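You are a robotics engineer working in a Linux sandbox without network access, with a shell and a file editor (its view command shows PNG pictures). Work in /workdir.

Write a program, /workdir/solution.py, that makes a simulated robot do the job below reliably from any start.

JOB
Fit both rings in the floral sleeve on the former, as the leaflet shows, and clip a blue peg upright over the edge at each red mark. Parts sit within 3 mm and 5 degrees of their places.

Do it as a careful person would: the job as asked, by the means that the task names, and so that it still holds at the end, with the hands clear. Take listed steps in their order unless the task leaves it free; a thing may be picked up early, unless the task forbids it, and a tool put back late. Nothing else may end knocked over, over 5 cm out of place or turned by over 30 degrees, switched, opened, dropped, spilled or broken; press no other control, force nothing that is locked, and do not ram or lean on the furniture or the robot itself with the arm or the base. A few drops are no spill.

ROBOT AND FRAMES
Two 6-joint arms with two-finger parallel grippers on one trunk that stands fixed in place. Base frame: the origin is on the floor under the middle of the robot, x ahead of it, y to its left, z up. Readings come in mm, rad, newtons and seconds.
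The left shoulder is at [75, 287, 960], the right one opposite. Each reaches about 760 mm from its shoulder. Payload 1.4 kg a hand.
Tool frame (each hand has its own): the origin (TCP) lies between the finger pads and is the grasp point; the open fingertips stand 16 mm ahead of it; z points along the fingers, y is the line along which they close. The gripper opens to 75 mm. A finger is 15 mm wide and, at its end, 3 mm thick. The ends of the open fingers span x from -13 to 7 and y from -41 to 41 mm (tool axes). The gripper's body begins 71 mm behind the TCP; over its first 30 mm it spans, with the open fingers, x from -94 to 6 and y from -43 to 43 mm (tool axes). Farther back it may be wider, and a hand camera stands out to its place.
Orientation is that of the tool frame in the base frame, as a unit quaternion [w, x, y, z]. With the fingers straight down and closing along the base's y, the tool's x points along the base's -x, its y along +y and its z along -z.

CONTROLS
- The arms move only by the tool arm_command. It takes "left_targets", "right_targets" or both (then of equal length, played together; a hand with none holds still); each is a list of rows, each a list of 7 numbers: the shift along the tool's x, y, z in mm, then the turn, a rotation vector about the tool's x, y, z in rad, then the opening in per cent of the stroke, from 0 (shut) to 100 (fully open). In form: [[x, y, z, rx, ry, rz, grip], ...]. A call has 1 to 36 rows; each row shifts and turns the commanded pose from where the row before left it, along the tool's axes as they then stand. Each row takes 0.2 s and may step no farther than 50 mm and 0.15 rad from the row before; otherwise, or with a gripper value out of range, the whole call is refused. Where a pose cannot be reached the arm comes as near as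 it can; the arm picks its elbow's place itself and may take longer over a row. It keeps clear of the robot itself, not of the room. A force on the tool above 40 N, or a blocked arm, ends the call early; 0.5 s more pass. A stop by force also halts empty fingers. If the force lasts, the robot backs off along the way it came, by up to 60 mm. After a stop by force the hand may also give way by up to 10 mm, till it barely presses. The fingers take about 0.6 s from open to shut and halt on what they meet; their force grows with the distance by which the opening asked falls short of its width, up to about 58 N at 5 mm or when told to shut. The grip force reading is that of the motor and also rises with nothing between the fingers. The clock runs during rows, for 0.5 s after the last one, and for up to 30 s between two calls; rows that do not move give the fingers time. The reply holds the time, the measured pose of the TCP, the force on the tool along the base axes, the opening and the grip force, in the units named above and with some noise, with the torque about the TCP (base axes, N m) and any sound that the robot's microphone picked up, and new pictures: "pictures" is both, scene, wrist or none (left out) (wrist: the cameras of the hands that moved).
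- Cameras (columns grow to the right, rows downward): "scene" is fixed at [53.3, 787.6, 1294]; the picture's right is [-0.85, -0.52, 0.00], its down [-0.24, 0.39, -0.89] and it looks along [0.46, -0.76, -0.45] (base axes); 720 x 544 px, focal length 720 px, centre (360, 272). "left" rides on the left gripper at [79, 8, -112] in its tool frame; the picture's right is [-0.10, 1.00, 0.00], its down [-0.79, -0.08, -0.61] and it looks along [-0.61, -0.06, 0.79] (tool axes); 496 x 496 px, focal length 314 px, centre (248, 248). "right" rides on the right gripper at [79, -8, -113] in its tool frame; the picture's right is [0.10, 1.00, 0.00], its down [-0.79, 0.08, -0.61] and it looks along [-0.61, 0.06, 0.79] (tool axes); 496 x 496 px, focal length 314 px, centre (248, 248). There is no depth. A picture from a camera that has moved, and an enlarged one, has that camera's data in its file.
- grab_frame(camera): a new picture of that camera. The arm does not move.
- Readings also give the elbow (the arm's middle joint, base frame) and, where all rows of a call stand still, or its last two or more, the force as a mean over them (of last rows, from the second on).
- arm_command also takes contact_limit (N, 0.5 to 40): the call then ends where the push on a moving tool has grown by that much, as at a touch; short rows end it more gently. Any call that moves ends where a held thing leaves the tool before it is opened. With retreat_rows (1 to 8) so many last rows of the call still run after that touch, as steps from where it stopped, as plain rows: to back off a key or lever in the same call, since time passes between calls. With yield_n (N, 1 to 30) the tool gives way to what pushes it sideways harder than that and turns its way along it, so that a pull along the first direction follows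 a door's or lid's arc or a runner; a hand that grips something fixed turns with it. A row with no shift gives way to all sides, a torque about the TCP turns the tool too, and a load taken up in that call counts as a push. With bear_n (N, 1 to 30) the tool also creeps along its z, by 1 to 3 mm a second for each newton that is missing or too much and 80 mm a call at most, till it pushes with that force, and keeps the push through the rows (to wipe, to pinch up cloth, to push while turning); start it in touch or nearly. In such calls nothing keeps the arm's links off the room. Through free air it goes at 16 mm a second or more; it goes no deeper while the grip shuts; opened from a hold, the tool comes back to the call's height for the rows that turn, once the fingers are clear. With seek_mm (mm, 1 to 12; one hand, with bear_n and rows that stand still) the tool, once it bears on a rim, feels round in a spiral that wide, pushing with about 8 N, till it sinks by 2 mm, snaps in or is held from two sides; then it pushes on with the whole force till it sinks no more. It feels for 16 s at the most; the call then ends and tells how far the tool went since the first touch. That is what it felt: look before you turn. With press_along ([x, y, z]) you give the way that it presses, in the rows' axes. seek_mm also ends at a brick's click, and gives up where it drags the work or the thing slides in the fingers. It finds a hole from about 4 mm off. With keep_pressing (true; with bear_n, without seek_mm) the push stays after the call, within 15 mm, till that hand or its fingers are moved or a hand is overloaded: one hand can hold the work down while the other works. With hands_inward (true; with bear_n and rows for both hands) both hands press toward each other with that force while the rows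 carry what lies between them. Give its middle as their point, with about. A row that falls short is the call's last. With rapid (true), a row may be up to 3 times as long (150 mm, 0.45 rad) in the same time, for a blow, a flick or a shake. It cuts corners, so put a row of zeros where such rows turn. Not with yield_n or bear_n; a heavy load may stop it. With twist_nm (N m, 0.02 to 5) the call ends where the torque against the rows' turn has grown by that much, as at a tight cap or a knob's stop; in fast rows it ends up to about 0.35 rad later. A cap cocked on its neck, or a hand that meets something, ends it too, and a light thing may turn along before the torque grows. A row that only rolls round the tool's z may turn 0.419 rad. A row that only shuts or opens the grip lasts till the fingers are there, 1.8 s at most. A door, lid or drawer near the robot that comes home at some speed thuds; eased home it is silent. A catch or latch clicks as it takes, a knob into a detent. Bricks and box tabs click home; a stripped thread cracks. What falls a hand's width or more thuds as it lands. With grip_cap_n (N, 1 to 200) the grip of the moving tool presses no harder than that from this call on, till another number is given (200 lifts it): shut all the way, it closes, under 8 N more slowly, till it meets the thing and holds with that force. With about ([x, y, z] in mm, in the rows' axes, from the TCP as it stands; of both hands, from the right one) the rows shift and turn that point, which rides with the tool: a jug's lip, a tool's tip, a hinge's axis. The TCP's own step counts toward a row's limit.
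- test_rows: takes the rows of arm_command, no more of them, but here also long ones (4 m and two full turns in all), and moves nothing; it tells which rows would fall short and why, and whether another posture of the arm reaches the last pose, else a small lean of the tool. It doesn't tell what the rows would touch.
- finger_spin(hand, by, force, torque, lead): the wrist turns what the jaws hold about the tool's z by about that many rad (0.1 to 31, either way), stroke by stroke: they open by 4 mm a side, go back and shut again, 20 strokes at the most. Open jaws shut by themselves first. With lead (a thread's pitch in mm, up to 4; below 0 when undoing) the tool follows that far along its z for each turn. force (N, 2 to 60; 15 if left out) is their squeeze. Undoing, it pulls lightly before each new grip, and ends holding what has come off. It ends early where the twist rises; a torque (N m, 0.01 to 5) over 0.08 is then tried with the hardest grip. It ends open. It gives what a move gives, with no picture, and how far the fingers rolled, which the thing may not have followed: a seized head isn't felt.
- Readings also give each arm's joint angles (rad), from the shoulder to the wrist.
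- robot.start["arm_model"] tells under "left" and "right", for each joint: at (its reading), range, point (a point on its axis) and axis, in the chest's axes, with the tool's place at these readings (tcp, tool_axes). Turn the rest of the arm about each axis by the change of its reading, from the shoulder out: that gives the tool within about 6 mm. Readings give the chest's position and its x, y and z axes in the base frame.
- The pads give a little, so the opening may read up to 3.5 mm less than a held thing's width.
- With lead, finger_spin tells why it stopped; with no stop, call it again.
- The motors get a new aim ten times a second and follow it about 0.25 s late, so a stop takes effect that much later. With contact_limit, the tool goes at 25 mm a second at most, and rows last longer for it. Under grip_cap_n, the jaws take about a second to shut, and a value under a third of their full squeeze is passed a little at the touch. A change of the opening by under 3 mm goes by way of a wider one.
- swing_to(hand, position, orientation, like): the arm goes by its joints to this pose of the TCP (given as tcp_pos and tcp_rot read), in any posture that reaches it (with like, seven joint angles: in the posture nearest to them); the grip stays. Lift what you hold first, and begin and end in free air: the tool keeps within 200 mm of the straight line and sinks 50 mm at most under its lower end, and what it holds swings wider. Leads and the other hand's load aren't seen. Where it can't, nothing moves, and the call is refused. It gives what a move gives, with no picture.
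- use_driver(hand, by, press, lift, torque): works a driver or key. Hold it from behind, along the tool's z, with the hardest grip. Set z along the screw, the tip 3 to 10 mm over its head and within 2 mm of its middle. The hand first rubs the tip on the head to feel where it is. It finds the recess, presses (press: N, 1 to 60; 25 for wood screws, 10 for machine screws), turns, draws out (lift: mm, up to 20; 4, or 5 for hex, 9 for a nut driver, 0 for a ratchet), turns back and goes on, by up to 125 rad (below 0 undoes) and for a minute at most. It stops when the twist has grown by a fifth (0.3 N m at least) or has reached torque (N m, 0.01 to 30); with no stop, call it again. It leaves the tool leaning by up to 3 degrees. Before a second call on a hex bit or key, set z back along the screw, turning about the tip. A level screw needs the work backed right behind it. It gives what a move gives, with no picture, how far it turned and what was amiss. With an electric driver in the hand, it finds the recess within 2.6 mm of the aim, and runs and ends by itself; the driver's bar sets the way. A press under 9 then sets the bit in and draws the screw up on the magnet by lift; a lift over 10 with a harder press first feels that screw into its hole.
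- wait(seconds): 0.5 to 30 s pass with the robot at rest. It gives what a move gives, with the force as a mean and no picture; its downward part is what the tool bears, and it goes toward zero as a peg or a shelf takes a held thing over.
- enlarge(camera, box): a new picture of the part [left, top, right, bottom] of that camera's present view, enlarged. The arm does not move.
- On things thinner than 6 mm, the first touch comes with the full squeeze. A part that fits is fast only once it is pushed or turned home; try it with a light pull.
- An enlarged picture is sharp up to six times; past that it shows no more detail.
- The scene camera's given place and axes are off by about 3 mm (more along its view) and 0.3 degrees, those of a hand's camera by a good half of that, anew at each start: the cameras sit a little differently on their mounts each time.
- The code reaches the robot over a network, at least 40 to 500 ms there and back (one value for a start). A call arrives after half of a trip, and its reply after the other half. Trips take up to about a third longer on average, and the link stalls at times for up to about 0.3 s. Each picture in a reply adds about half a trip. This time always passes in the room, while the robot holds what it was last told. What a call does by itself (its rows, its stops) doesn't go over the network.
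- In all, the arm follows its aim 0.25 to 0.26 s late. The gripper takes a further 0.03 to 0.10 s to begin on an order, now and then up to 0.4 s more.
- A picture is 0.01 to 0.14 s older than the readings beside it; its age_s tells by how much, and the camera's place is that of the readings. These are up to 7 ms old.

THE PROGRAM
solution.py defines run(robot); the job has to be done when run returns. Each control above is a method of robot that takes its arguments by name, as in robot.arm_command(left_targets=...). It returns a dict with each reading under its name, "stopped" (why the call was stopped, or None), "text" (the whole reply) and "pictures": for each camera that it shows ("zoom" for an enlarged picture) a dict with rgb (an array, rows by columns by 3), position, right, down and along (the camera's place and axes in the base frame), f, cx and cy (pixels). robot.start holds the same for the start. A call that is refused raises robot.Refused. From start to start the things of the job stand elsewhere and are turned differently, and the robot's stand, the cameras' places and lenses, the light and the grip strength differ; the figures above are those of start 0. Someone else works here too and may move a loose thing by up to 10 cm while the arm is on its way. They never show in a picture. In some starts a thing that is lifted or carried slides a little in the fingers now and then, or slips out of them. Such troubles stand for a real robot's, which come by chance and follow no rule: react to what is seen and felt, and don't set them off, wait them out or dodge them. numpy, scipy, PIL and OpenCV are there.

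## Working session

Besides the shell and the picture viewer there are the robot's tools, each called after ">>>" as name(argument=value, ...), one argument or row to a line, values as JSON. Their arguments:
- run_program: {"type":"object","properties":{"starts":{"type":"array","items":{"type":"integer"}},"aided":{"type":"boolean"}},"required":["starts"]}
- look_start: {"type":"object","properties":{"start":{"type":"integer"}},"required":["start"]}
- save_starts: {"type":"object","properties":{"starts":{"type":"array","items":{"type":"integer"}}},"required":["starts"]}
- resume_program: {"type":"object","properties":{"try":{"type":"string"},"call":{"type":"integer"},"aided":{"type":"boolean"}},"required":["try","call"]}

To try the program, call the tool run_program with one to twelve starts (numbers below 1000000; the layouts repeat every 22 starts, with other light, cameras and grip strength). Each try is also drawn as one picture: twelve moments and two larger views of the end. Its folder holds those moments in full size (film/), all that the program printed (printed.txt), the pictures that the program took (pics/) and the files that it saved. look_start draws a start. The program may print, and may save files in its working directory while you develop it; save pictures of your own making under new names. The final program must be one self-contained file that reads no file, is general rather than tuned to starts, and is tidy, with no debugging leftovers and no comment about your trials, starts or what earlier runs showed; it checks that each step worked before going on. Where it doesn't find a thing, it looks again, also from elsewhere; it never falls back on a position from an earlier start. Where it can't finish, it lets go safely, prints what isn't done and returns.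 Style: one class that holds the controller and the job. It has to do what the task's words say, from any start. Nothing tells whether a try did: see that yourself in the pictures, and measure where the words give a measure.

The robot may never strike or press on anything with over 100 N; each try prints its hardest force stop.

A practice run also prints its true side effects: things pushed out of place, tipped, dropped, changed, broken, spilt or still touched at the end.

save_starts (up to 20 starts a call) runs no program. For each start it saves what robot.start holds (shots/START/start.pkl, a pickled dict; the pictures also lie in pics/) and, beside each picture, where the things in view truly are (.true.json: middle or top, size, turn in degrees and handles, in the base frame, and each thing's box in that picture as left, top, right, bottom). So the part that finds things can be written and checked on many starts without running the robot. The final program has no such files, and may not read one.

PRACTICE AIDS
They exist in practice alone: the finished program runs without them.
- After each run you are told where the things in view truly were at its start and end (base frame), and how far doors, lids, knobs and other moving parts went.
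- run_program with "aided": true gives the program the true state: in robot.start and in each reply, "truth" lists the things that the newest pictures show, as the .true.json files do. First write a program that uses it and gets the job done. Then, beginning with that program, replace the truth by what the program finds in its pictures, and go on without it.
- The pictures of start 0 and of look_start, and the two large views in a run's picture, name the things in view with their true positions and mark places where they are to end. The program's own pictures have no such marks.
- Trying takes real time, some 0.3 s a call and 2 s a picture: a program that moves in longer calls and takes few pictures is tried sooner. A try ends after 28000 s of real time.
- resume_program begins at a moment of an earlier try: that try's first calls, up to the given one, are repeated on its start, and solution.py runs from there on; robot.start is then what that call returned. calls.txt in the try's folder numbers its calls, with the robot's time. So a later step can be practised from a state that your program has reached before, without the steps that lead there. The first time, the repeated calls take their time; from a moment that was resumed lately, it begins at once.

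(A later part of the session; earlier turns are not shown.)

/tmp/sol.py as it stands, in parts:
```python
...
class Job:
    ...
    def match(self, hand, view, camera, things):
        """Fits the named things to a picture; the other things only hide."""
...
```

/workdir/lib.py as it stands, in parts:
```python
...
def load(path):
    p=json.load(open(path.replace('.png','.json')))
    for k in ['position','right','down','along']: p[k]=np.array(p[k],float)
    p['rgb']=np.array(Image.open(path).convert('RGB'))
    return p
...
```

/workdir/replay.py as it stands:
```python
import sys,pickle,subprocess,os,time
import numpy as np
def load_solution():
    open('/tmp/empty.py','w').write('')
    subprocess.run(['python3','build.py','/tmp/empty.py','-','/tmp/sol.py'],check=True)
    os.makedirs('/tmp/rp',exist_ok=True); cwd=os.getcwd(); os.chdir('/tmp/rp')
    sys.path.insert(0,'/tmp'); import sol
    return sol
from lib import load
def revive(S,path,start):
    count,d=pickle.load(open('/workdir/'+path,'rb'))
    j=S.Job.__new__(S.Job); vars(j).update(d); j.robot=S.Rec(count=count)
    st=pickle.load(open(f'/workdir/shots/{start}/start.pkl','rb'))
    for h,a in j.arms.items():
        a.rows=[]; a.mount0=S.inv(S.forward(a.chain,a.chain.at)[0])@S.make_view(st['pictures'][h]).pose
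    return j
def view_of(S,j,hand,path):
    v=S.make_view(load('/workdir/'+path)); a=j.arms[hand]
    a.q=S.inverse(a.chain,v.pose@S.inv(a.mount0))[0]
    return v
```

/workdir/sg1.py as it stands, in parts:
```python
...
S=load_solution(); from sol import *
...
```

```bash
cd /workdir && cat vis.py
```

```text
from types import SimpleNamespace as Rec

import cv2
import numpy as np
from scipy.linalg import block_diag
from scipy.spatial import ConvexHull
from scipy.spatial.transform import Rotation

cv2.setNumThreads(1)
DEG = np.pi / 180
X, Y, Z = np.eye(3)


# ---------------------------------------------------------------- poses (4 x 4 matrices)

def unit(v):
    return v / np.maximum(np.linalg.norm(v, axis=-1, keepdims=True), 1e-9)


def turn(vector):
    """Rotation matrix of a rotation vector."""
    x, y, z = vector
    angle = np.sqrt(x * x + y * y + z * z)
    if angle < 1e-9:
        return np.eye(3)
    k = np.array([[0, -z, y], [z, 0, -x], [-y, x, 0]]) / angle
    return np.eye(3) + np.sin(angle) * k + (1 - np.cos(angle)) * k @ k


def rotvec(matrix):
    return Rotation.from_matrix(matrix).as_rotvec()


def pose(position=(0, 0, 0), axes=None, yaw=0.0):
    out = np.eye(4)
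    out[:3, :3] = turn(Z * yaw) if axes is None else axes
    out[:3, 3] = position
    return out


def inv(p):
    return pose(-p[:3, :3].T @ p[:3, 3], p[:3, :3].T)


def apply(p, points):
    return np.asarray(points, float) @ p[:3, :3].T + p[:3, 3]


def nudge(p, step):
    """The pose shifted by step[:3] and turned by step[3:] about its origin, in the outer axes."""
    return pose(p[:3, 3] + step[:3], turn(step[3:]) @ p[:3, :3])


def offset(a, b):
    """The step that nudges pose b onto pose a."""
    return np.r_[a[:3, 3] - b[:3, 3], rotvec(a[:3, :3] @ b[:3, :3].T)]


def about(point, vector):
    """The motion that turns by a rotation vector about a point."""
    return pose(point) @ pose(axes=turn(vector)) @ pose(-np.asarray(point))


def raised(p, height):
    return pose(Z * height) @ p


def lean_of(p):
    return np.arccos(np.clip(p[2, 2], -1, 1))


def spoke(angle):
    return np.stack([np.cos(angle), np.sin(angle), np.zeros_like(angle)], -1)


def yaw_of(p):
    return bearing(p[:, 0])


def bearing(v):
    return np.arctan2(v[1], v[0])


def wrap(angle, period=2 * np.pi):
    return (angle + period / 2) % period - period / 2


def spread(shift, turn_deg):
    """Sizes of a step's six parts: mm for the shift, degrees for the turn."""
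    return np.r_[np.broadcast_to(shift, 3), np.broadcast_to(turn_deg, 3) * DEG]


def doubt(shift, turn_deg):
    """Covariance of a pose with these standard deviations."""
    return np.diag(spread(shift, turn_deg) ** 2)


def carry(lever):
    """Turns a step about one point into the same step about the point that lies that far from it."""
    out = np.eye(6)
    out[:3, 3:] = np.cross(lever, np.eye(3))
    return out


# ---------------------------------------------------------------- solids and their edges

ANY, WHITE, BLUE, RED, DARK = range(5)


def hull(corners, tint=ANY, pitch=4.0, drawn=True, creases=True, least=0):
    """A convex solid, with points along its edges: at least so many on each, however short."""
    corners = np.asarray(corners, float)
    shape = ConvexHull(corners)
    normals = shape.equations[:, :3]
    rows = []
    for a, simplex in enumerate(shape.simplices if drawn else []):
        for k, b in enumerate(shape.neighbors[a]):
            if a < b and normals[a] @ normals[b] < 0.9999:
                p, q = corners[np.delete(simplex, k)]
                length = np.linalg.norm(q - p)
                count = max(int(round(length / pitch)) if length > 4 else int(length > 2.4), least)
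                rows += [np.r_[p + (q - p) * (i + 0.5) / count, (q - p) / length, normals[a], normals[b]]
                         for i in range(count)]
    edges = np.reshape(rows, (-1, 12))
    return Rec(kind='hull', planes=np.unique(shape.equations.round(6), axis=0), tint=tint, edges=edges,
               creases=creases, cloud=np.r_[corners, edges[:, :3]])


def block(centre, size, place=None, **options):
    corners = np.array([[x, y, z] for x in (-.5, .5) for y in (-.5, .5) for z in (-.5, .5)]) * size + centre
    return hull(corners if place is None else apply(place, corners), **options)


def drum(low, high, radius, top_radius=None, hollow=False, tint=ANY, pitch=4.0):
    """An upright cylinder, cone or thin tube."""
    circle = radius * spoke(np.linspace(0, 2 * np.pi, int(radius), endpoint=False))
    return Rec(kind='drum', low=low, high=high, radius=radius, top_radius=top_radius or radius, hollow=hollow,
               tint=tint, pitch=pitch, cloud=np.concatenate([circle + Z * z for z in (low, (low + high) / 2, high)]))


def wire(points, tangents, tint=WHITE):
    return Rec(kind='wire', points=points, tangents=tangents, tint=tint, cloud=points)


def paint(points, tangents, tint=RED):
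    """Ends of painted bands on a wire; the tangents point out of the paint."""
    return Rec(kind='paint', points=points, tangents=tangents, tint=tint, cloud=points)


def contour(start, end, outward, tint, pitch=1.5):
    """A straight piece of outline that is always seen from the same side."""
    start, end = np.asarray(start, float), np.asarray(end, float)
    share = np.linspace(0.1, 0.9, int(np.linalg.norm(end - start) / pitch) + 1)[:, None]
    return Rec(kind='contour', tint=tint, cloud=np.array([start, end]),
               edges=np.c_[start + share * (end - start), 0 * share + unit(end - start), 0 * share + outward])


def outline(solid, eye):
    """Rows of point, tangent and outward direction (zero on a crease) of the edges that face the eye."""
    if solid.kind == 'contour':
        return solid.edges
    if solid.kind == 'hull':
        e = solid.edges
        sight = unit(eye - e[:, :3])
        a, b = (sight * e[:, 6:9]).sum(1), (sight * e[:, 9:]).sum(1)
        rim = np.minimum(a, b) < 0.05
        out = np.cross(e[:, 3:6], sight)
        out *= (np.sign((out * (e[:, 6:9] + e[:, 9:])).sum(1)) * rim)[:, None]
        sharp = ((e[:, 6:9] * e[:, 9:]).sum(1) < 0.8) & solid.creases
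        return np.c_[e[:, :6], out][(np.maximum(a, b) > 0.05) & (rim | sharp)]
    if solid.kind in ('wire', 'paint'):
        p, t = solid.points, solid.tangents
        sight = unit(eye - p)
        across = unit(np.cross(t, sight))
        if solid.kind == 'paint':
            return np.c_[p, across, t][np.abs((t * sight).sum(1)) < 0.85]
        return np.r_[np.c_[p + WIRE * across, t, across], np.c_[p - WIRE * across, t, -across]]
    angles = np.linspace(0, 2 * np.pi, int(2 * np.pi * solid.radius / solid.pitch), endpoint=False)
    out, along = spoke(angles), spoke(angles + np.pi / 2)
    rows = [np.c_[out * r + Z * z, along, 0 * out] for r, z in
            ((solid.radius, solid.low), (solid.top_radius, solid.high))]
    if solid.radius == solid.top_radius and np.hypot(*eye[:2]) > solid.radius:
        heights = np.arange(solid.low + 2, solid.high - 1, solid.pitch)[:, None]
        for side in (-1, 1):
            d = spoke(np.arctan2(eye[1], eye[0]) + side * np.arccos(solid.radius / np.hypot(*eye[:2])))
            rows.append(np.c_[d * solid.radius + heights * Z, 0 * heights + Z, 0 * heights + d])
    return np.concatenate(rows)


def blocks(solid, eye, points):
    """Which of the points the solid hides from the eye."""
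    ray = points - eye
    end = 1 - 0.8 / np.linalg.norm(ray, axis=1)
    if solid.kind == 'hull':
        height = solid.planes[:, :3] @ eye + solid.planes[:, 3] + 0.15
        rate = ray @ solid.planes[:, :3].T
        cut = -height / np.where(np.abs(rate) < 1e-9, 1e-9, rate)
        enter = np.where(rate <= -1e-9, cut, 0).max(1).clip(0)
        return enter < np.minimum(np.where(rate > -1e-9, cut, 1).min(1), end)
    if solid.kind != 'drum':
        return np.zeros(len(points), bool)
    radius = min(solid.radius, solid.top_radius) - 0.3
    a, b = (ray[:, :2] ** 2).sum(1) + 1e-9, ray[:, :2] @ eye[:2]
    square = b * b - a * (eye[:2] @ eye[:2] - radius ** 2)
    cuts = (np.sqrt(square.clip(0))[:, None] * [-1, 1] - b[:, None]) / a[:, None]
    if solid.hollow:
        z = eye[2] + cuts * ray[:, 2:]
        hit = (z > solid.low + 0.3) & (z < solid.high - 0.3) & (cuts > 0) & (cuts < end[:, None] - 0.01)
        return (square > 0) & hit.any(1)
    ends = np.sort((np.array([solid.low + 0.2, solid.high - 0.2]) - eye[2]) / (ray[:, 2:] + 1e-9), axis=1)
    enter, leave = np.maximum(cuts[:, 0], ends[:, 0]).clip(0), np.minimum(cuts[:, 1], ends[:, 1])
    return (square > 0) & (enter < np.minimum(leave, end))


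WIRE = 1.5


# ---------------------------------------------------------------- pictures

def make_view(picture):
    """A picture with its camera's pose and the channels in which edges are sought."""
    axes = Rotation.from_matrix(np.column_stack([picture[k] for k in ('right', 'down', 'along')])).as_matrix()
    rgb = np.asarray(picture['rgb'])
    r, g, b = np.log(cv2.GaussianBlur(rgb.astype(np.float32), (0, 0), 0.7) + 20).transpose(2, 0, 1)
    channels = np.dstack([(r + g + b) / 3, 3 * (r - g), 1.5 * (g - b)])
    return Rec(rgb=rgb, channels=channels, pose=pose(picture['position'], axes), f=float(picture['f']),
               centre=np.array([picture['cx'], picture['cy']], float) - 0.5, size=np.array(rgb.shape[1::-1]), maps={})


# Each tint's signal, as a mix of the channels: it is higher inside the thing than beside it.
SIGNAL = np.array([[0, 0, 0], [0.8, -0.15, -0.4], [0, -0.25, -0.5], [0, 0.3, 0], [-0.6, 0, 0]])


def blue_patches(view):
    """The pixels of the blue patches in a picture, largest first."""
    blue = (view.channels[..., 1] / 3 + view.channels[..., 2] / 1.5 < -0.4) & (view.channels[..., 2] < -0.15)
    labels = cv2.connectedComponents(cv2.dilate(blue.astype(np.uint8), np.ones((25, 25))))[1] * blue
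    sizes = np.bincount(labels[blue])
    return [np.argwhere(labels == k)[:, ::-1] for k in np.argsort(-sizes)[:4] if sizes[k] > 60]


def cast(view, camera, pixels, height):
    """Where the pixels' rays reach that height."""
    rays = np.c_[(pixels - view.centre) / view.f, np.ones(len(pixels))] @ camera[:3, :3].T
    return camera[:3, 3] + rays * (height - camera[2, 3]) / np.minimum(rays[:, 2:], -1e-3)


def project(view, camera, points):
    local = apply(inv(camera), points)
    return view.centre + view.f * local[..., :2] / local[..., 2:].clip(1e-3)


def thing(solids, place, unsure=0.0, slack=0.0):
    """A rigid set of solids with its pose, that pose's covariance and what is added to it between two looks."""
    cloud = np.concatenate([s.cloud for s in solids])
    middle = (cloud.min(0) + cloud.max(0)) / 2
    return Rec(solids=solids, pose=place, doubt=np.zeros((6, 6)) + unsure, slack=slack, cloud=cloud, middle=middle,
               radius=np.linalg.norm(cloud - middle, axis=1).max() + 2, seen=0, share=0.0)


def moved(item, place, unsure=None):
    return Rec(**{**vars(item), 'pose': place, 'doubt': item.doubt if unsure is None else unsure})


def reframed(item, frame):
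    """The thing, given in that frame, in the frame's outer axes."""
    both = block_diag(frame[:3, :3], frame[:3, :3])
    return moved(item, frame @ item.pose, both @ item.doubt @ both.T)


def gap(a, b, enough=30.0):
    """The least distance between two things, roughly and up to enough; below zero where they overlap."""
    gaps = [enough]
    if np.linalg.norm(apply(a.pose, a.middle) - apply(b.pose, b.middle)) > a.radius + b.radius + enough:
        return enough
    for item, points in ((a, apply(inv(a.pose) @ b.pose, b.cloud)), (b, apply(inv(b.pose) @ a.pose, a.cloud))):
        points = points[((points > item.cloud.min(0) - enough) & (points < item.cloud.max(0) + enough)).all(1)]
        for s in item.solids if len(points) else []:
            if s.kind == 'hull':
                gaps.append((s.planes[:, :3] @ points.T + s.planes[:, 3:]).max(0).min())
            elif s.kind == 'drum':
                out = np.hypot(points[:, 0], points[:, 1]) - s.radius
                gaps.append(np.max([np.abs(out) if s.hollow else out, s.low - points[:, 2], points[:, 2] - s.high], 0).min())
    return min(gaps)


def in_view(view, camera, item, margin=0.0):
    local = apply(inv(camera) @ item.pose, item.middle)
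    low, high = -view.centre / view.f, (view.size - view.centre) / view.f
    outside = np.r_[(low * local[2] - local[:2]) / np.hypot(1, low), (local[:2] - high * local[2]) / np.hypot(1, high)]
    return outside.max() < item.radius + margin


def hidden(item, solids, eye, points):
    """Which of the points lie behind these solids of the thing."""
    out = np.zeros(len(points), bool)
    if solids and len(points):
        back = inv(item.pose)
        eye, points = apply(back, eye), apply(back, points)
        near = np.linalg.norm(np.cross(unit(points - eye), item.middle - eye), axis=1) < item.radius
        if near.any():
            out[near] = np.any([blocks(s, eye, points[near]) for s in solids], 0)
    return out


def visible_edges(view, camera, things, screens):
    """Rows of point, tangent, outward direction, tint and owner of the edges in sight, but for blue on blue."""
    eye = camera[:3, 3]
    rows = [np.zeros((0, 11))]
    for index, item in enumerate(things):
        local_eye, axes = apply(inv(item.pose), eye), item.pose[:3, :3].T
        for solid in item.solids:
            e = outline(solid, local_eye)
            rows.append(np.c_[apply(item.pose, e[:, :3]), e[:, 3:6] @ axes, e[:, 6:] @ axes,
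                              np.tile([solid.tint, index], (len(e), 1))])
    e = np.concatenate(rows)
    pixel = project(view, camera, e[:, :3])
    e = e[((pixel > 3) & (pixel < view.size - 4)).all(1) & ((e[:, :3] - eye) @ camera[:3, 2] > 25)]
    for item in list(screens) + list(things):
        e = e[~hidden(item, item.solids, eye, e[:, :3])]
        blue = np.flatnonzero(e[:, 9] == BLUE)
        behind = eye + 5 * (e[blue, :3] + 1.3 * unit(e[blue, 6:9]) - eye)
        e = np.delete(e, blue[hidden(item, [s for s in item.solids if s.tint == BLUE], eye, behind)], 0)
    return e


def pictured(view, camera, e, motions):
    """Those edges in the picture, after each owner's motion."""
    owner = e[:, 10].astype(int)
    motions = np.reshape(motions, (-1, 4, 4))[owner]
    point, tangent, outward = (e[:, :9].reshape(-1, 3, 3) @ motions[:, :3, :3].transpose(0, 2, 1)).transpose(1, 0, 2)
    point = point + motions[:, :3, 3]
    pixel = project(view, camera, point)
    normal = unit(project(view, camera, point + 0.1 * tangent) - pixel)[:, ::-1] * [1, -1]
    side = np.sign(((project(view, camera, point + 0.1 * outward) - pixel) * normal).sum(1)) * outward.any(1)
    return Rec(point=point, pixel=pixel, normal=normal * np.where(side < 0, -1, 1)[:, None], owner=owner,
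               tint=(e[:, 9] * (side != 0)).astype(int))


def pixel_rates(view, camera, edges, things, scale):
    """How the pixels move with the unknowns, which the scale turns into steps of the camera and of each thing."""
    local = apply(inv(camera), edges.point)
    by_point = np.zeros((len(local), 2, 3))
    by_point[:, 0, 0] = by_point[:, 1, 1] = 1
    by_point[:, :, 2] = -local[:, :2] / local[:, 2:]
    by_point = by_point @ camera[:3, :3].T * (view.f / local[:, 2])[:, None, None]

    def rates(origin):
        return np.concatenate([by_point, np.cross((edges.point - origin)[:, None], by_point)], 2)

    origins = np.reshape([item.pose[:3, 3] for item in things], (-1, 3))[edges.owner]
    scale = scale.reshape(len(things) + 1, 6, -1)
    return rates(origins) @ scale[edges.owner + 1] - rates(camera[:3, 3]) @ scale[0]


def edge_strength(slope, tint):
    """Strength of an edge from the channels' slope along the outward normal."""
    signed = -(slope * SIGNAL[tint]).sum(-1)
    return np.where(tint == ANY, np.sqrt((slope ** 2).sum(-1)), signed.clip(0))


def edge_candidates(view, edges, reach, count=4):
    """The strongest edges along each normal: their distances in pixels, and their weights."""
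    steps = np.arange(-reach - 1, reach + 1.01, 0.5)
    along = edges.normal[:, ::-1] * [1, -1]
    profile = 0
    for side in (-1.2, 0, 1.2):
        grid = (edges.pixel + side * along)[:, None] + steps[:, None] * edges.normal[:, None]
        profile = profile + cv2.remap(view.channels, grid.astype(np.float32), None, cv2.INTER_LINEAR,
                                      borderMode=cv2.BORDER_REPLICATE) / 3
    strength = edge_strength(profile[:, 2:] - profile[:, :-2], edges.tint[:, None])
    before, here, after = strength[:, :-2], strength[:, 1:-1], strength[:, 2:]
    peaks = np.where((here > before) & (here >= after) & (here > 0.012), here, 0)
    where = steps[2:-2] + 0.25 * (after - before) / np.maximum(2 * here - before - after, 1e-6)
    best = np.argsort(-peaks, axis=1)[:, :count]
    peaks = np.take_along_axis(peaks, best, 1)
    return np.take_along_axis(where, best, 1).clip(-reach, reach), peaks / (peaks + 0.06)


def response_map(view, shrink, tint):
    """For each of 16 normal directions, a coarse map of how strong an edge of that tint lies nearby."""
    if (shrink, tint) not in view.maps:
        channels = cv2.resize(view.channels, None, fx=2 / shrink, fy=2 / shrink, interpolation=cv2.INTER_AREA)
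        du, dv = (cv2.Sobel(channels, cv2.CV_32F, *order) / 8 for order in ((1, 0), (0, 1)))
        if tint == ANY:
            uu, uv, vv = (du * du).sum(2), (du * dv).sum(2), (dv * dv).sum(2)
            strength, angle = np.sqrt(uu + vv), np.arctan2(2 * uv, uu - vv) / 2
        else:
            u, v = -du @ SIGNAL[tint].astype(np.float32), -dv @ SIGNAL[tint].astype(np.float32)
            strength, angle = np.hypot(u, v), np.arctan2(v, u)
        strength = strength ** 2 / (strength ** 2 + (0.03 if tint == ANY else 0.06) ** 2)
        maps, cos, sin = [], np.cos(angle), np.sin(angle)
        for k in range(8 if tint == ANY else 16):
            match = cv2.addWeighted(cos, np.cos(k * np.pi / 8), sin, np.sin(k * np.pi / 8), 0)
            match = np.square(np.square(np.square(match if tint == ANY else match.clip(0))))
            near = cv2.dilate(strength * match, np.ones((3, 3)))
            near = cv2.resize(near - 0.7 * cv2.blur(near, (15, 15)), None, fx=0.5, fy=0.5, interpolation=cv2.INTER_AREA)
            maps.append(np.pad(cv2.GaussianBlur(near, (0, 0), 0.7), 1))
        view.maps[shrink, tint] = np.array(maps * (16 // len(maps)))
    return view.maps[shrink, tint]


def coarse_steps(view, edges, rates, keep=4):
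    """Searches a grid of steps (in standard deviations) for those that lay the edges on the picture's."""
    chosen = np.flatnonzero(edges.tint != RED)
    chosen = chosen[np.linspace(0, len(chosen) - 1, min(len(chosen), 300)).astype(int)]
    flat = rates[chosen].reshape(-1, rates.shape[2])
    _, sizes, ways = np.linalg.svd(flat / np.sqrt(len(chosen)), full_matrices=False)
    sizes, ways = sizes[:6].clip(1e-6), ways[:6]
    bins = np.round(np.arctan2(edges.normal[chosen, 1], edges.normal[chosen, 0]) / (np.pi / 8)).astype(int) % 16
    tints, which = np.unique(edges.tint[chosen], return_inverse=True)
    steps, span = np.zeros((1, ways.shape[1])), 2.6 * sizes
    for shrink in (8, 4, 2):
        pitch = 0.9 * shrink
        if shrink > 2 and np.prod(2 * np.round(span / (pitch / 2)) + 1) * len(steps) < 6000:
            continue
        maps = np.array([response_map(view, shrink, tint) for tint in tints])
        counts = np.round(span / pitch)
        while np.prod(2 * counts + 1) * len(steps) > 30000:
            counts[np.flatnonzero(counts)[-1]] -= 1
        grid = np.stack(np.meshgrid(*[np.arange(-n, n + 1) for n in counts]), -1).reshape(-1, len(counts))
        steps = (steps[:, None] + grid * pitch / sizes @ ways).reshape(-1, steps.shape[1])
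        to_cells = (np.dstack([rates[chosen], edges.pixel[chosen] + 0.5 + shrink]) / shrink).transpose(1, 2, 0).astype(np.float32)
        scores, layers = [], ((16 * which + bins) * maps[0, 0].size).astype(np.int32)
        for part in np.array_split(steps, len(steps) // 2000 + 1):
            u, v = ((np.c_[part, np.ones(len(part))].astype(np.float32) @ way).astype(np.int32).clip(0, size - 1)
                    for way, size in zip(to_cells, maps.shape[:1:-1]))
            scores.append(maps.take(layers + v * maps.shape[3] + u).mean(1) - 0.003 * (part ** 2).sum(1))
        scores = np.concatenate(scores)
        best = []
        for _ in range(keep if shrink == 2 else 4 * keep):
            best.append(steps[scores.argmax()])
            scores[np.linalg.norm((steps - best[-1]) @ ways.T * sizes, axis=1) < 1.5 * pitch] = -9
        steps, span = np.array(best), np.minimum(2.6 * sizes, 0.6 * pitch)
    return np.unique(steps, axis=0)


def fit(view, camera, things, screens=()):
    """Lays the things' edges on the picture, moving the camera and the things as far as their doubts allow.

    Screens only hide; those in camera.screens ride with the camera. Returns the camera and the things as
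    found, each thing with the number of its edge points in sight and the share of them that lies on an edge.
    """
    present = [i for i, item in enumerate(things) if in_view(view, camera.pose, item, 30)]
    bodies = [camera] + [things[i] for i in present]
    roots = [vectors * np.sqrt(values.clip(0)) for values, vectors in (np.linalg.eigh(b.doubt) for b in bodies)]
    scale = block_diag(*[root[:, np.abs(root).max(0) > 1e-5] for root in roots])

    def placed(step):
        return [moved(b, nudge(b.pose, m)) for b, m in zip(bodies, (scale @ step).reshape(-1, 6))]

    def in_sight(step):
        eye, *items = placed(step)
        hiding = [moved(s, eye.pose @ s.pose) for s in camera.screens] + list(screens)
        return visible_edges(view, eye.pose, items, hiding), [inv(item.pose) for item in items]

    def linearise(step, sight):
        eye, *items = placed(step)
        edges = pictured(view, eye.pose, sight[0], [item.pose @ back for item, back in zip(items, sight[1])])
        return edges, pixel_rates(view, eye.pose, edges, items, scale)

    def refine(step, sight, reaches):
        out = Rec(step=step, score=-1.0, system=np.eye(len(step)), edges=None)
        for reach in reaches:
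            edges, rates = linearise(step, sight)
            if len(rates) < 8:
                break
            rates = np.einsum('ni,nij->nj', edges.normal, rates)
            where, weight = edge_candidates(view, edges, reach)
            change = np.zeros_like(step)
            for width in np.geomspace(reach / 2, max(reach / 6, 0.55), 8):
                miss = where - (rates @ change)[:, None]
                belief = weight * np.exp(-0.5 * (miss / width) ** 2)
                belief /= belief.sum(1, keepdims=True) + 0.12
                system = rates.T @ (rates * belief.sum(1)[:, None]) / (2 * width) ** 2 + np.eye(len(step))
                change = np.linalg.solve(system, rates.T @ (belief * where).sum(1) / (2 * width) ** 2 - step)
            step = step + change
            edges.hit = (weight * (np.abs(where - (rates @ change)[:, None]) < 1.3)).max(1) > 0.2
            out = Rec(step=step, score=(belief.sum() - 0.25 * step @ step) / len(belief), system=system, edges=edges)
        return out

    starts = [np.zeros(scale.shape[1])]
    expected = in_sight(starts[0])
    first, first_rates = linearise(starts[0], expected)
    if len(first_rates) >= 8 and np.percentile(np.sqrt((first_rates ** 2).sum((1, 2))), 90) > 3:
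        starts += list(coarse_steps(view, first, first_rates))
    best = max((refine(step, expected, (6.0, 3.0)) for step in starts), key=lambda r: r.score)
    best = refine(best.step, in_sight(best.step), (3.0, 2.0))
    doubts = scale @ np.linalg.inv(best.system) @ scale.T
    found = placed(best.step)
    result = [moved(item, item.pose) for item in things]
    for item in result:
        item.seen, item.share = 0, 0.0
    for k, body in enumerate(found):
        body.doubt = doubts[6 * k:6 * k + 6, 6 * k:6 * k + 6]
        if k:
            hits = [] if best.edges is None else best.edges.hit[best.edges.owner == k - 1]
            body.seen, body.share = len(hits), np.sum(hits) / max(len(hits), 1)
            result[present[k - 1]] = body
    return Rec(camera=found[0], things=result, score=best.score, edges=best.edges)


def evidence(before, after):
    """What a fit says of a pose apart from what was expected: a covariance, and a step beyond the fitted pose."""
    precision = np.linalg.inv(after.doubt)
    unsure = np.linalg.inv(precision - 0.9 * np.linalg.inv(before.doubt))
    return unsure, (unsure @ precision - np.eye(6)) @ offset(after.pose, before.pose)
```

```bash
cd /workdir && cat cr3.py sg4.py sg1.py; ls runs/026_start0 | head -30; grep -v '^\[[0-9]* t[0-9]*\]   L' runs/026_start0/log.txt | sed -n '/##### turn_former/,$p' | head -120 | cut -c1-200
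```

```text
import re,sys,collections,numpy as np
st=collections.defaultdict(lambda:[0,0,0,0,0])
for run in sys.argv[1:]:
    L=open(f'runs/{run}/log.txt').read().split('\n')
    last={};lt=None;ev=[];step=None;skip=False;marks=set()
    for i,l in enumerate(L):
        m=re.match(r'\[(\d+) t(\d+)\] (.*)',l)
        if not m: continue
        n,t,x=int(m[1]),int(m[2]),m[3]
        if x.startswith('#####'):
            step=x.split()[1]; cur=int(x.split()[3]) if step=='clip_peg' else None; ev.append(step)
        elif x.startswith('grip'):
            ev.append('grip'); skip=step=='turn_former'
        elif x.startswith('turned'): skip=False; ev.append('turned')
        elif x.startswith('peg error 22'): ev.append('e22')
        elif x.startswith('peg error 0'): ev.append('e0')
        elif x.startswith('peg placed'): ev.append('placed')
        elif x.startswith('CREEP'): ev.append('creep')
        elif x.startswith('TRUE') and not skip:
            z={int(a):float(b) for a,b in re.findall(r'(\d):([+-][\d.]+)',x)}
            if step=='clip_peg': z.pop(cur,None)
            if lt is not None and t>lt:
                nx=next((re.search(r'peg error \d+|peg placed|grip|turned|CREEP|settled',y)[0] for y in L[i:] if re.search(r'peg error \d+|peg placed|grip|turned|CREEP|settled',y)),'')
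                key=(' '.join(ev) or 'none:'+step)+' -> '+nx
                d=[z[k]-last[k] for k in z if k in last]
                if d and max(np.abs(d))<2.5:
                    s=st[key]; s[0]+=sum(d); s[1]+=len(d); s[2]+=len(d)*(t-lt); s[3]+=1
            if lt is None or t>lt: last=z; lt=t; ev=[]
for k,s in sorted(st.items(),key=lambda kv:-kv[1][0]): print(f'{k:40s} sum {s[0]:5.1f} n {s[1]:4d} events {s[3]:3d} per event {s[0]/s[1]:.3f} per 100 s {100*s[0]/s[2]:.2f}  dt {s[2]/s[1]:.1f}')
import pickle,numpy as np,re,sys
np.set_printoptions(precision=1,suppress=True,linewidth=200)
R=pickle.load(open('/tmp/sends.pkl','rb'))
C=np.array([6.5,0,16,1])
for run in sys.argv[1:]:
    L=open(f'runs/{run}/log.txt').read().split('\n'); S={int(x['call']):x for x in R if x['run']==run}
    print('==',run); a=None
    for l in L:
        m=re.match(r'\[(\d+) t\d+\] peg error (\d+) \[(.*?)\]',l)
        if m and m[2]=='22': a=int(m[1]); z22=float(m[3].split()[2]); seq=[]
        elif m and a:
            b=int(m[1]); e=float(m[3].split()[2]); xs=[S[k] for k in range(a+1,b+1) if k in S]
            z=np.array([(x['T']@C)[2] for x in xs]); z=z-z[-1]+e
            print(f'h{xs[0]["h"]} spare {xs[-1]["spare"]:.0f}',z,'  cmd dz',np.array([(x['J']@(x['aim']-x['aim0']))[2] for x in xs[1:]])); a=None
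from replay import *
S=load_solution(); from sol import *
import glob
rows=[]
for f in sorted(glob.glob('/workdir/runs/02[46]_start*/sends.txt')):
    st=int(f.split('start')[1].split('/')[0])
    start=pickle.load(open(f'/workdir/shots/{st}/start.pkl','rb'))
    a=np.loadtxt(f)
    for h,hand in enumerate(HANDS):
        ch=calibrate_chain(make_chain(start,hand)); b=a[a[:,1]==h]
        for p,c in zip(b,b[1:]):
            T,J=forward(ch,c[10:16]); spare=inverse(ch,T)[1]
            Jc=carry(T[:3,:3]@CORNER)@J
            rows.append(dict(run=f.split('/')[-2],h=h,n=c[2],call=c[0],aim0=p[4:10],q0=p[10:16],aim=c[4:10],q=c[10:16],J=Jc,spare=spare,T=T,force=c[16:19]))
pickle.dump(rows,open('/tmp/sends.pkl','wb')); print(len(rows))
L001_r.jpg
L002_r.jpg
L003_r.jpg
L004_r.jpg
L005_r.jpg
L006_r.jpg
L007_r.jpg
L008_r.jpg
L009_r.jpg
L010_l.jpg
L011_r.jpg
L012_l.jpg
L013_l.jpg
L014_l.jpg
L015_l.jpg
L016_l.jpg
L017_r.jpg
L018_l.jpg
L019_r.jpg
L020_l.jpg
L021_r.jpg
L022_r.jpg
L023_r.jpg
L024_l.jpg
L025_l.jpg
L026_l.jpg
L027_l.jpg
L028_r.jpg
L029_l.jpg
L030_r.jpg
[147 t210] ##### turn_former right 2 3.49
[148 t214] turn right 2 239.96 200.0 46.0
[150 t216] TRUE sleeve [634.0, 40.0, 829.0] ring [634.  40. 888.] 
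[151 t218]    settled 1 [-0.1 -1.2  0.3] [-0.3 -0.3  0.1]
[153 t221]    settled 1 [-0.4  0.6 -1.1] [ 0.1 -0.1 -0.1]
[154 t222] grip 17.5 58.1
[158 t228] TRUE sleeve [633.0, 41.0, 829.0] ring [633.  41. 888.] 
[158 t228] turned former [-1.34  0.76 -0.  ] -40.58 -40.54
[158 t228] placed spoked [0.03 0.01 0.3 ] 0.08 328 0.86
[158 t228] placed sleeve [-0.08  1.05  0.56] 0.41 278 0.88
[158 t228] === saved before_clip_peg
[158 t228] ##### clip_peg right 4
[158 t228] fetch right 8 50.0 -80.0
[160 t235] TRUE sleeve [633.0, 41.0, 829.0] ring [633.  41. 888.] 
[162 t239]    settled 1 [ 0.2 -0.5  0.5] [-0.2 -0.  -0.1]
[163 t240] grip 6.2 57.8
[166 t249] TRUE sleeve [633.0, 41.0, 829.0] ring [633.  41. 888.] 4:+32.5
[167 t249] TRUE sleeve [633.0, 41.0, 829.0] ring [633.  41. 888.] 4:+32.5
[170 t254]    settled 2 [-0.2  1.5  0.9] [0.2 0.  0.1]
[171 t254] TRUE sleeve [633.0, 41.0, 829.0] ring [633.  41. 888.] 4:+21.5
[172 t254] TRUE sleeve [633.0, 41.0, 829.0] ring [633.  41. 888.] 4:+21.5
[172 t254] peg error 22 [-1.94 -1.63 -1.17] [-0.41  0.28  0.29]
[174 t259]    settled 2 [ 0.5 -0.4  1.4] [-0.1 -0.1  0.1]
[175 t259] TRUE sleeve [633.0, 41.0, 829.0] ring [633.  41. 888.] 4:+21.5
[175 t259] peg error 22 [-1.46  0.58 -1.14] [ 0.14  0.26 -0.46]
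[176 t261]    settled 1 [ 0.1 -0.4 -0.3] [-0.  -0.1  0.1]
[177 t261] TRUE sleeve [633.0, 41.0, 829.0] ring [633.  41. 888.] 4:+23.5
[178 t261] TRUE sleeve [633.0, 41.0, 829.0] ring [633.  41. 888.] 4:+23.5
[178 t261] peg error 22 [-1.07  0.33  0.75] [-0.01  0.14 -0.33]
[183 t269]    settled 4 [-0.3  0.5 -0.6] [-0.2  0.2 -0.3]
[184 t269] TRUE sleeve [634.0, 40.0, 829.0] ring [633.  41. 888.] 4:+1.5
[184 t269] peg error 0 [ 0.09 -0.87  0.57] [ 0.18 -0.19  0.56]
[187 t273] TRUE sleeve [633.0, 40.0, 829.0] ring [633.  40. 889.] 4:+1.5
[188 t273] TRUE sleeve [633.0, 40.0, 829.0] ring [633.  40. 889.] 4:+1.5
[188 t273] placed spoked [-0.3  -0.37  0.69] 0.44 208 0.91
[188 t273] placed sleeve [-0.59 -0.76  0.12] 0.49 85 0.8
[188 t273] peg placed 4 [-0.05 -1.54  1.12] [ 0.31 -0.78  1.  ] 88 0.76
[188 t273] === saved before_turn_former
[188 t273] ##### turn_former left 2 2.09
[189 t279] turn left 2 199.61 120.0 52.0
[191 t283] TRUE sleeve [633.0, 40.0, 829.0] ring [633.  40. 889.] 4:+1.5
[191 t283]    settled 0 [ 0.3  1.6 -3.5] [ 0.  -0.3  0.1]
[193 t287]    settled 1 [ 0.6 -0.6 -1.3] [-0.4 -0.3  0.3]
[194 t288] grip 17.9 58.0
[198 t296] TRUE sleeve [635.0, 39.0, 829.0] ring [635.  40. 888.] 2:+1.5
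[198 t296] turned former [ 1.32  0.14 -0.  ] -121.25 -121.3
[198 t296] placed spoked [-0.49 -0.62  0.81] 0.18 365 0.88
[198 t296] placed sleeve [-0.57 -0.96  0.01] 0.1 299 0.91
[198 t296] === saved before_clip_peg
[198 t296] ##### clip_peg left 5
[198 t296] fetch left 0 44.0 -85.0
[200 t302] TRUE sleeve [635.0, 39.0, 829.0] ring [635.  40. 888.] 4:+1.5
[205 t309]    settled 4 [-0.3 -0.   0.4] [-0.3 -0.3  0.1]
[206 t310] grip 6.5 58.2
[209 t317] TRUE sleeve [635.0, 39.0, 829.0] ring [635.  40. 888.] 4:+1.5 5:+27.5
[210 t317] TRUE sleeve [635.0, 39.0, 829.0] ring [635.  40. 888.] 4:+1.5 5:+27.5
[211 t320]    settled 0 [ 0.6  1.2 -0.9] [ 0.1 -0.2  0.2]
[212 t320] TRUE sleeve [635.0, 39.0, 829.0] ring [635.  40. 888.] 4:+1.5 5:+21.5
[213 t320] TRUE sleeve [635.0, 39.0, 829.0] ring [635.  40. 888.] 4:+1.5 5:+21.5
[213 t320] peg error 22 [-1.86 -0.55  0.48] [-0.09  0.25 -0.38]
[214 t324]    settled 1 [-0.3 -1.4  1.6] [-0.3  0.  -0. ]
[215 t324] TRUE sleeve [635.0, 39.0, 829.0] ring [635.  40. 888.] 4:+1.5 5:+20.5
[215 t324] peg error 22 [ 0.54  1.33 -1.28] [ 0.41 -0.04 -0.02]
[220 t331]    settled 4 [-0.4  0.2 -0.3] [-0.2  0.2 -0.2]
[221 t331] TRUE sleeve [635.0, 39.0, 829.0] ring [636.  40. 888.] 4:+1.5 5:-0.5
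[221 t331] peg error 0 [0.63 0.08 0.13] [ 0.16 -0.22 -0.06]
[224 t335] TRUE sleeve [635.0, 39.0, 829.0] ring [636.  40. 888.] 4:+1.5 5:-0.5
[225 t335] TRUE sleeve [635.0, 39.0, 829.0] ring [636.  40. 888.] 4:+1.5 5:-0.5
[225 t335] placed spoked [0.08 0.04 0.79] 0.44 233 0.96
[225 t335] placed sleeve [ 0.06 -1.09 -0.49] 0.58 88 0.82
[225 t335] peg placed 5 [-0.16  0.69 -0.46] [-0.19 -0.28 -3.67] 92 0.8
[225 t335] === saved before_clip_peg
[225 t335] ##### clip_peg right 6
[226 t341] fetch right 7 50.0 -80.0
[228 t349] TRUE sleeve [635.0, 39.0, 829.0] ring [636.  40. 888.] 4:+1.5 5:-0.5
[234 t357]    settled 5 [ 0.1 -0.1  0.2] [ 0.1 -0.3  0.1]
[235 t358] grip 5.5 57.6
[238 t366] TRUE sleeve [635.0, 39.0, 829.0] ring [636.  40. 888.] 4:+1.5 5:-0.5 6:+27.5
[239 t366] TRUE sleeve [635.0, 39.0, 829.0] ring [636.  40. 888.] 4:+1.5 5:-0.5 6:+27.5
[241 t371]    settled 1 [ 0.2 -0.9 -0.1] [-0.3 -0.1  0.1]
[242 t371] TRUE sleeve [635.0, 39.0, 829.0] ring [636.  40. 888.] 4:+1.5 5:-0.5 6:+22.5
[243 t371] TRUE sleeve [635.0, 39.0, 829.0] ring [636.  40. 888.] 4:+1.5 5:-0.5 6:+22.5
[243 t371] peg error 22 [-2.03  1.61  0.23] [ 0.35  0.09 -0.25]
[245 t376]    settled 2 [ 0.7 -0.4 -1.8] [-0.1 -0.   0.1]
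[246 t376] TRUE sleeve [635.0, 39.0, 829.0] ring [636.  40. 888.] 4:+1.5 5:-0.5 6:+23.5
[246 t376] peg error 22 [-0.77  0.39  1.57] [ 0.06  0.04 -0.04]
[248 t380]    settled 1 [0.5 0.4 0.3] [-0.  0. -0.]
[249 t380] TRUE sleeve [635.0, 39.0, 829.0] ring [636.  40. 888.] 4:+1.5 5:-0.5 6:-0.5
[249 t380] peg error 0 [-0.67 -0.11 -0.82] [ 0.09 -0.05  0.25]
[252 t384] TRUE sleeve [636.0, 39.0, 829.0] ring [636.  40. 888.] 4:+1.5 5:-0.5 6:-0.5
[253 t384] TRUE sleeve [636.0, 39.0, 829.0] ring [636.  40. 888.] 4:+1.5 5:-0.5 6:-0.5
[253 t384] placed spoked [ 0.23 -0.08  0.36] 0.04 199 0.95
[253 t384] placed sleeve [-0.15 -0.59  0.37] 0.37 71 0.8
[253 t384] peg placed 6 [ 0.22 -0.3  -0.8 ] [ 0.15 -0.21  0.4 ] 84 0.9
[253 t384] === saved before_turn_former
[253 t384] ##### turn_former right 0 3.49
[253 t384] turn right 0 -121.23 200.0 46.0
[255 t390] TRUE sleeve [636.0, 39.0, 829.0] ring [636.  40. 888.] 4:+1.5 5:-0.5 6:-0.5
[256 t392]    settled 1 [0.7 1.  2.3] [0.1 0.3 0.1]
[257 t393]    settled 0 [ 2.1  0.3 -1. ] [-0.   0.1  0. ]
[258 t395] grip 17.6 58.0
[262 t400] TRUE sleeve [633.0, 40.0, 829.0] ring [633.  41. 888.] 3:+2.5 4:-0.5 5:-0.5
[262 t400] turned former [-1.04  0.89 -0.  ] -160.21 -160.32
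[262 t400] placed spoked [-0.06  0.1   0.39] 0.06 287 0.83
[262 t400] placed sleeve [-0.64  0.11  0.75] 0.36 251 0.92
[262 t400] === saved before_clip_peg
[262 t400] ##### clip_peg right 7
[262 t400] fetch right 6 50.0 -80.0
[264 t408] TRUE sleeve [633.0, 40.0, 829.0] ring [633.  41. 888.] 4:+2.5 5:-0.5 6:-0.5
[268 t413]    settled 3 [-0.9 -0.9 -0.3] [-0.3  0.2 -0.2]
[269 t414] grip 5.6 58.3
[272 t422] TRUE sleeve [633.0, 40.0, 829.0] ring [633.  41. 888.] 4:+2.5 5:-0.5 6:-0.5 7:+31.5
[273 t422] TRUE sleeve [633.0, 40.0, 829.0] ring [633.  41. 888.] 4:+2.5 5:-0.5 6:-0.5 7:+31.5
[278 t430]    settled 4 [-0.3 -1.4  0.2] [-0.5  0.2 -0.1]
[279 t430] TRUE sleeve [633.0, 40.0, 829.0] ring [633.  41. 888.] 4:+2.5 5:-0.5 6:-0.5 7:+22.5
[280 t430] TRUE sleeve [633.0, 40.0, 829.0] ring [633.  41. 888.] 4:+2.5 5:-0.5 6:-0.5 7:+22.5
[280 t430] peg error 22 [ 0.11  1.6  -0.44] [ 0.66 -0.11 -0.12]
[285 t439]    settled 4 [ 0.5 -0.2  0. ] [-0.7  0.1 -0.1]
[286 t439] TRUE sleeve [633.0, 40.0, 829.0] ring [633.  41. 888.] 4:+2.5 5:+0.5 6:-0.5 7:+1.5
[286 t439] peg error 0 [-0.67  0.31  0.13] [ 0.67 -0.07  0.37]
```

```bash
cd /workdir && ls /tmp/sends.pkl; python3 sg1.py; cat > sg5.py <<'E'
import pickle,numpy as np,re,sys
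np.set_printoptions(precision=1,suppress=True,linewidth=220,sign=' ',floatmode='fixed')
R=pickle.load(open('/tmp/sends.pkl','rb'))
C=np.array([6.5,0,16,1])
for run in sys.argv[1:]:
    L=open(f'runs/{run}/log.txt').read().split('\n'); S={int(x['call']):x for x in R if x['run']==run}
    print('==',run); a=None;cnt=0
    for l in L:
        m=re.match(r'\[(\d+) t\d+\] (grip|peg error 0)',l)
        if m and m[2]=='grip': a=int(m[1])
        elif m and a:
            b=int(m[1]); xs=[S[k] for k in range(a+2,b+1) if k in S]; a=None; cnt+=1
            if cnt>3: continue
            print('h',xs[0]['h'],'Jz',xs[-1]['J'][2,1:4])
            for x in xs: print('  n',int(x['n']),'daim',(x['aim']-x['aim0'])[1:4]*1e3,'dq',(x['q']-x['q0'])[1:4]*1e3,'trail',(x['aim']-x['q'])[1:4]*1e3,'dz %.1f'%(x['J']@(x['q']-x['q0']))[2])
E
python3 sg5.py 026_start0 026_start1
```

```text
/tmp/sends.pkl
4069
== 026_start0
h 1 Jz [-628.5 -431.1 -178.9]
  n 27 daim [ 362.7 -898.2 -376.8] dq [ 336.4 -896.9 -372.3] trail [ 7.4 -2.6 -6.1] dz 256.0
  n 2 daim [-57.3 108.3 -74.5] dq [-28.8 103.1 -70.2] trail [-21.1   2.5 -10.4] dz -13.9
  n 1 daim [ 20.2 -23.5  23.3] dq [ -2.9 -12.5  12.1] trail [ 2.0 -8.4  0.7] dz 5.1
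  n 1 daim [ -2.0  20.8 -20.1] dq [  2.6  10.0 -17.3] trail [-2.7  2.4 -2.0] dz -2.8
  n 1 daim [  1.8 -20.8  24.8] dq [-1.9  2.2 10.1] trail [  1.1 -20.7  12.7] dz -1.7
  n 1 daim [-1.4 -0.3 -5.1] dq [ 0.9 -5.6  1.6] trail [ -1.2 -15.3   6.0] dz 1.6
  n 1 daim [ 0.7  2.7 -2.0] dq [-1.2 -3.3  3.8] trail [ 0.7 -9.3  0.3] dz 1.6
  n 4 daim [-11.2 100.6 -93.2] dq [  1.0  71.3 -71.6] trail [-11.5  19.9 -21.3] dz -18.6
  n 1 daim [11.3 -1.9 -0.9] dq [  2.1   5.8 -15.7] trail [-2.3 12.2 -6.6] dz -0.9
  n 1 daim [ 1.5 -3.4 20.4] dq [ 2.1 -8.9 24.3] trail [ -2.9  17.7 -10.6] dz -1.8
  n 1 daim [  1.5  -0.3 -14.9] dq [  1.4  -0.4 -10.2] trail [ -2.9  17.7 -15.2] dz 1.0
  n 1 daim [ 1.0 -1.1  9.2] dq [ 0.1  5.5 -1.8] trail [-2.0 11.1 -4.3] dz -2.1
h 0 Jz [-575.4 -378.9 -127.1]
  n 18 daim [ -29.4 -268.8  142.8] dq [ -51.6 -279.8  162.7] trail [  4.5   6.8 -17.9] dz 145.2
  n 1 daim [-27.6  47.4 -41.1] dq [ -1.7  30.2 -38.7] trail [-21.5  24.0 -20.3] dz -4.9
  n 1 daim [ 19.7 -14.6  19.9] dq [-0.2  4.1  7.1] trail [-1.6  5.2 -7.4] dz -2.2
  n 4 daim [-25.7  99.7 -90.8] dq [ -4.7  78.2 -74.7] trail [-22.6  26.7 -23.5] dz -17.4
  n 1 daim [20.9  0.8 -6.2] dq [ -2.1  32.0 -30.1] trail [ 0.4 -4.4  0.3] dz -6.9
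  n 1 daim [ -1.5 -13.6  16.1] dq [ 0.6 -7.5 12.1] trail [ -1.7 -10.6   4.4] dz 1.0
  n 1 daim [ 0.4 -2.0 -3.4] dq [  1.1 -15.4  11.3] trail [ -2.3   2.7 -10.4] dz 3.8
  n 1 daim [  0.7  12.6 -10.3] dq [-0.4  5.0 -6.0] trail [ -1.2  10.4 -14.7] dz -0.9
h 1 Jz [-630.6 -433.4 -181.2]
  n 25 daim [ 320.6 -809.1 -515.0] dq [ 307.8 -837.0 -496.0] trail [ -4.5  28.9 -25.6] dz 267.7
  n 1 daim [-54.7  85.5 -68.9] dq [-31.9  95.3 -72.9] trail [-27.3  19.1 -21.7] dz -7.8
  n 1 daim [ 25.7 -33.3  29.8] dq [-5.6  1.1  3.3] trail [  3.9 -15.3   4.9] dz 2.4
  n 1 daim [ -3.9  22.1 -24.8] dq [  1.8  17.6 -24.3] trail [ -1.7 -10.7   4.5] dz -4.2
  n 1 daim [  1.2 -18.1  22.3] dq [ -2.3 -19.3  22.7] trail [ 1.8 -9.4  4.0] dz 5.7
  n 5 daim [ -22.2  114.2 -105.5] dq [ -6.8  97.7 -94.5] trail [-13.5   7.1  -7.0] dz -20.9
  n 1 daim [13.7  3.3 -1.2] dq [ 1.0  8.8 -6.8] trail [-0.8  1.6 -1.4] dz -3.2
== 026_start1
h 1 Jz [-654.4 -452.4 -201.3]
  n 27 daim [ 281.7 -725.5 -291.7] dq [ 258.0 -746.0 -275.2] trail [11.5  5.5 -6.9] dz 213.1
  n 2 daim [-43.9  68.9 -62.0] dq [ -5.0  68.7 -57.1] trail [-27.3   5.7 -11.8] dz -15.8
  n 1 daim [ 22.6 -29.4  29.0] dq [-5.6 -7.4 13.6] trail [  0.9 -16.3   3.5] dz 4.5
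  n 1 daim [ -3.9  23.9 -29.2] dq [  2.3   0.4 -22.9] trail [-5.4  7.2 -2.8] dz 2.9
  n 1 daim [ 1.6 -5.4 22.2] dq [-0.6  5.4  6.8] trail [-3.1 -3.6 12.6] dz -3.4
  n 4 daim [ 17.0  75.6 -90.6] dq [  4.0  61.4 -67.9] trail [  9.9  10.6 -10.1] dz -16.7
  n 1 daim [-13.4  13.3 -15.0] dq [  1.1  16.2 -16.3] trail [-4.7  7.6 -8.8] dz -4.9
h 1 Jz [-660.6 -451.4 -200.0]
  n 26 daim [ 288.7 -724.4 -429.7] dq [ 259.8 -738.0 -418.7] trail [12.1  5.2 -8.3] dz 231.9
  n 2 daim [-33.9  53.1 -49.3] dq [  1.0  55.4 -42.3] trail [-22.8   3.0 -15.3] dz -17.0
  n 1 daim [ 19.3 -24.4  14.8] dq [ 0.3 -0.8 -1.7] trail [ -3.8 -20.6   1.3] dz 0.7
  n 1 daim [ 0.2 -3.4  2.7] dq [ -0.7 -11.3  -1.1] trail [ -3.0 -12.7   5.0] dz 5.8
  n 4 daim [ 13.5  91.1 -89.7] dq [  5.8  86.2 -86.1] trail [ 4.7 -7.8  1.5] dz -25.5
  n 1 daim [-8.2 -9.1  7.2] dq [-1.4 -0.7 -0.5] trail [ -2.0 -16.2   9.2] dz 1.6
  n 1 daim [-1.0  1.8 -1.1] dq [ 0.1  0.5 -1.5] trail [ -3.1 -14.9   9.6] dz -0.0
  n 1 daim [ 0.1 -1.8  2.6] dq [-0.1 -0.5  1.5] trail [ -2.9 -16.2  10.7] dz 0.0
  n 1 daim [-0.1 -0.3 -1.0] dq [-0.1  1.0 -0.1] trail [ -2.9 -17.5   9.8] dz -0.4
h 1 Jz [-615.0 -423.4 -171.3]
  n 25 daim [ 216.0 -647.7 -313.9] dq [ 186.5 -644.5 -306.1] trail [ 13.6 -10.3  -7.5] dz 246.9
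  n 2 daim [-68.3 121.0 -87.4] dq [-40.1 121.0 -95.8] trail [-14.6 -10.3   0.8] dz -10.4
  n 1 daim [ 11.6   2.8   1.0] dq [-0.6  9.1 -5.8] trail [ -2.5 -16.7   7.7] dz -2.6
  n 1 daim [-0.4 -5.5  0.3] dq [-1.0 -9.5  0.3] trail [ -1.9 -12.7   7.7] dz 4.4
  n 5 daim [  -7.8  104.4 -101.5] dq [ -1.8  79.7 -83.9] trail [-8.0 12.0 -9.9] dz -18.2
  n 1 daim [ 5.4  2.7  4.5] dq [-0.4 23.1 -9.7] trail [-2.2 -8.4  4.3] dz -7.8
  n 1 daim [ -0.3 -14.9   9.8] dq [ -0.2 -14.3   9.7] trail [-2.3 -8.9  4.4] dz 4.5
  n 1 daim [ -0.1  16.0 -12.1] dq [ 1.0  3.7 -6.9] trail [-3.4  3.4 -0.8] dz -1.0
  n 1 daim [ 0.7 -3.0 10.3] dq [-0.7  8.7  2.1] trail [-2.0 -8.3  7.5] dz -3.7
```

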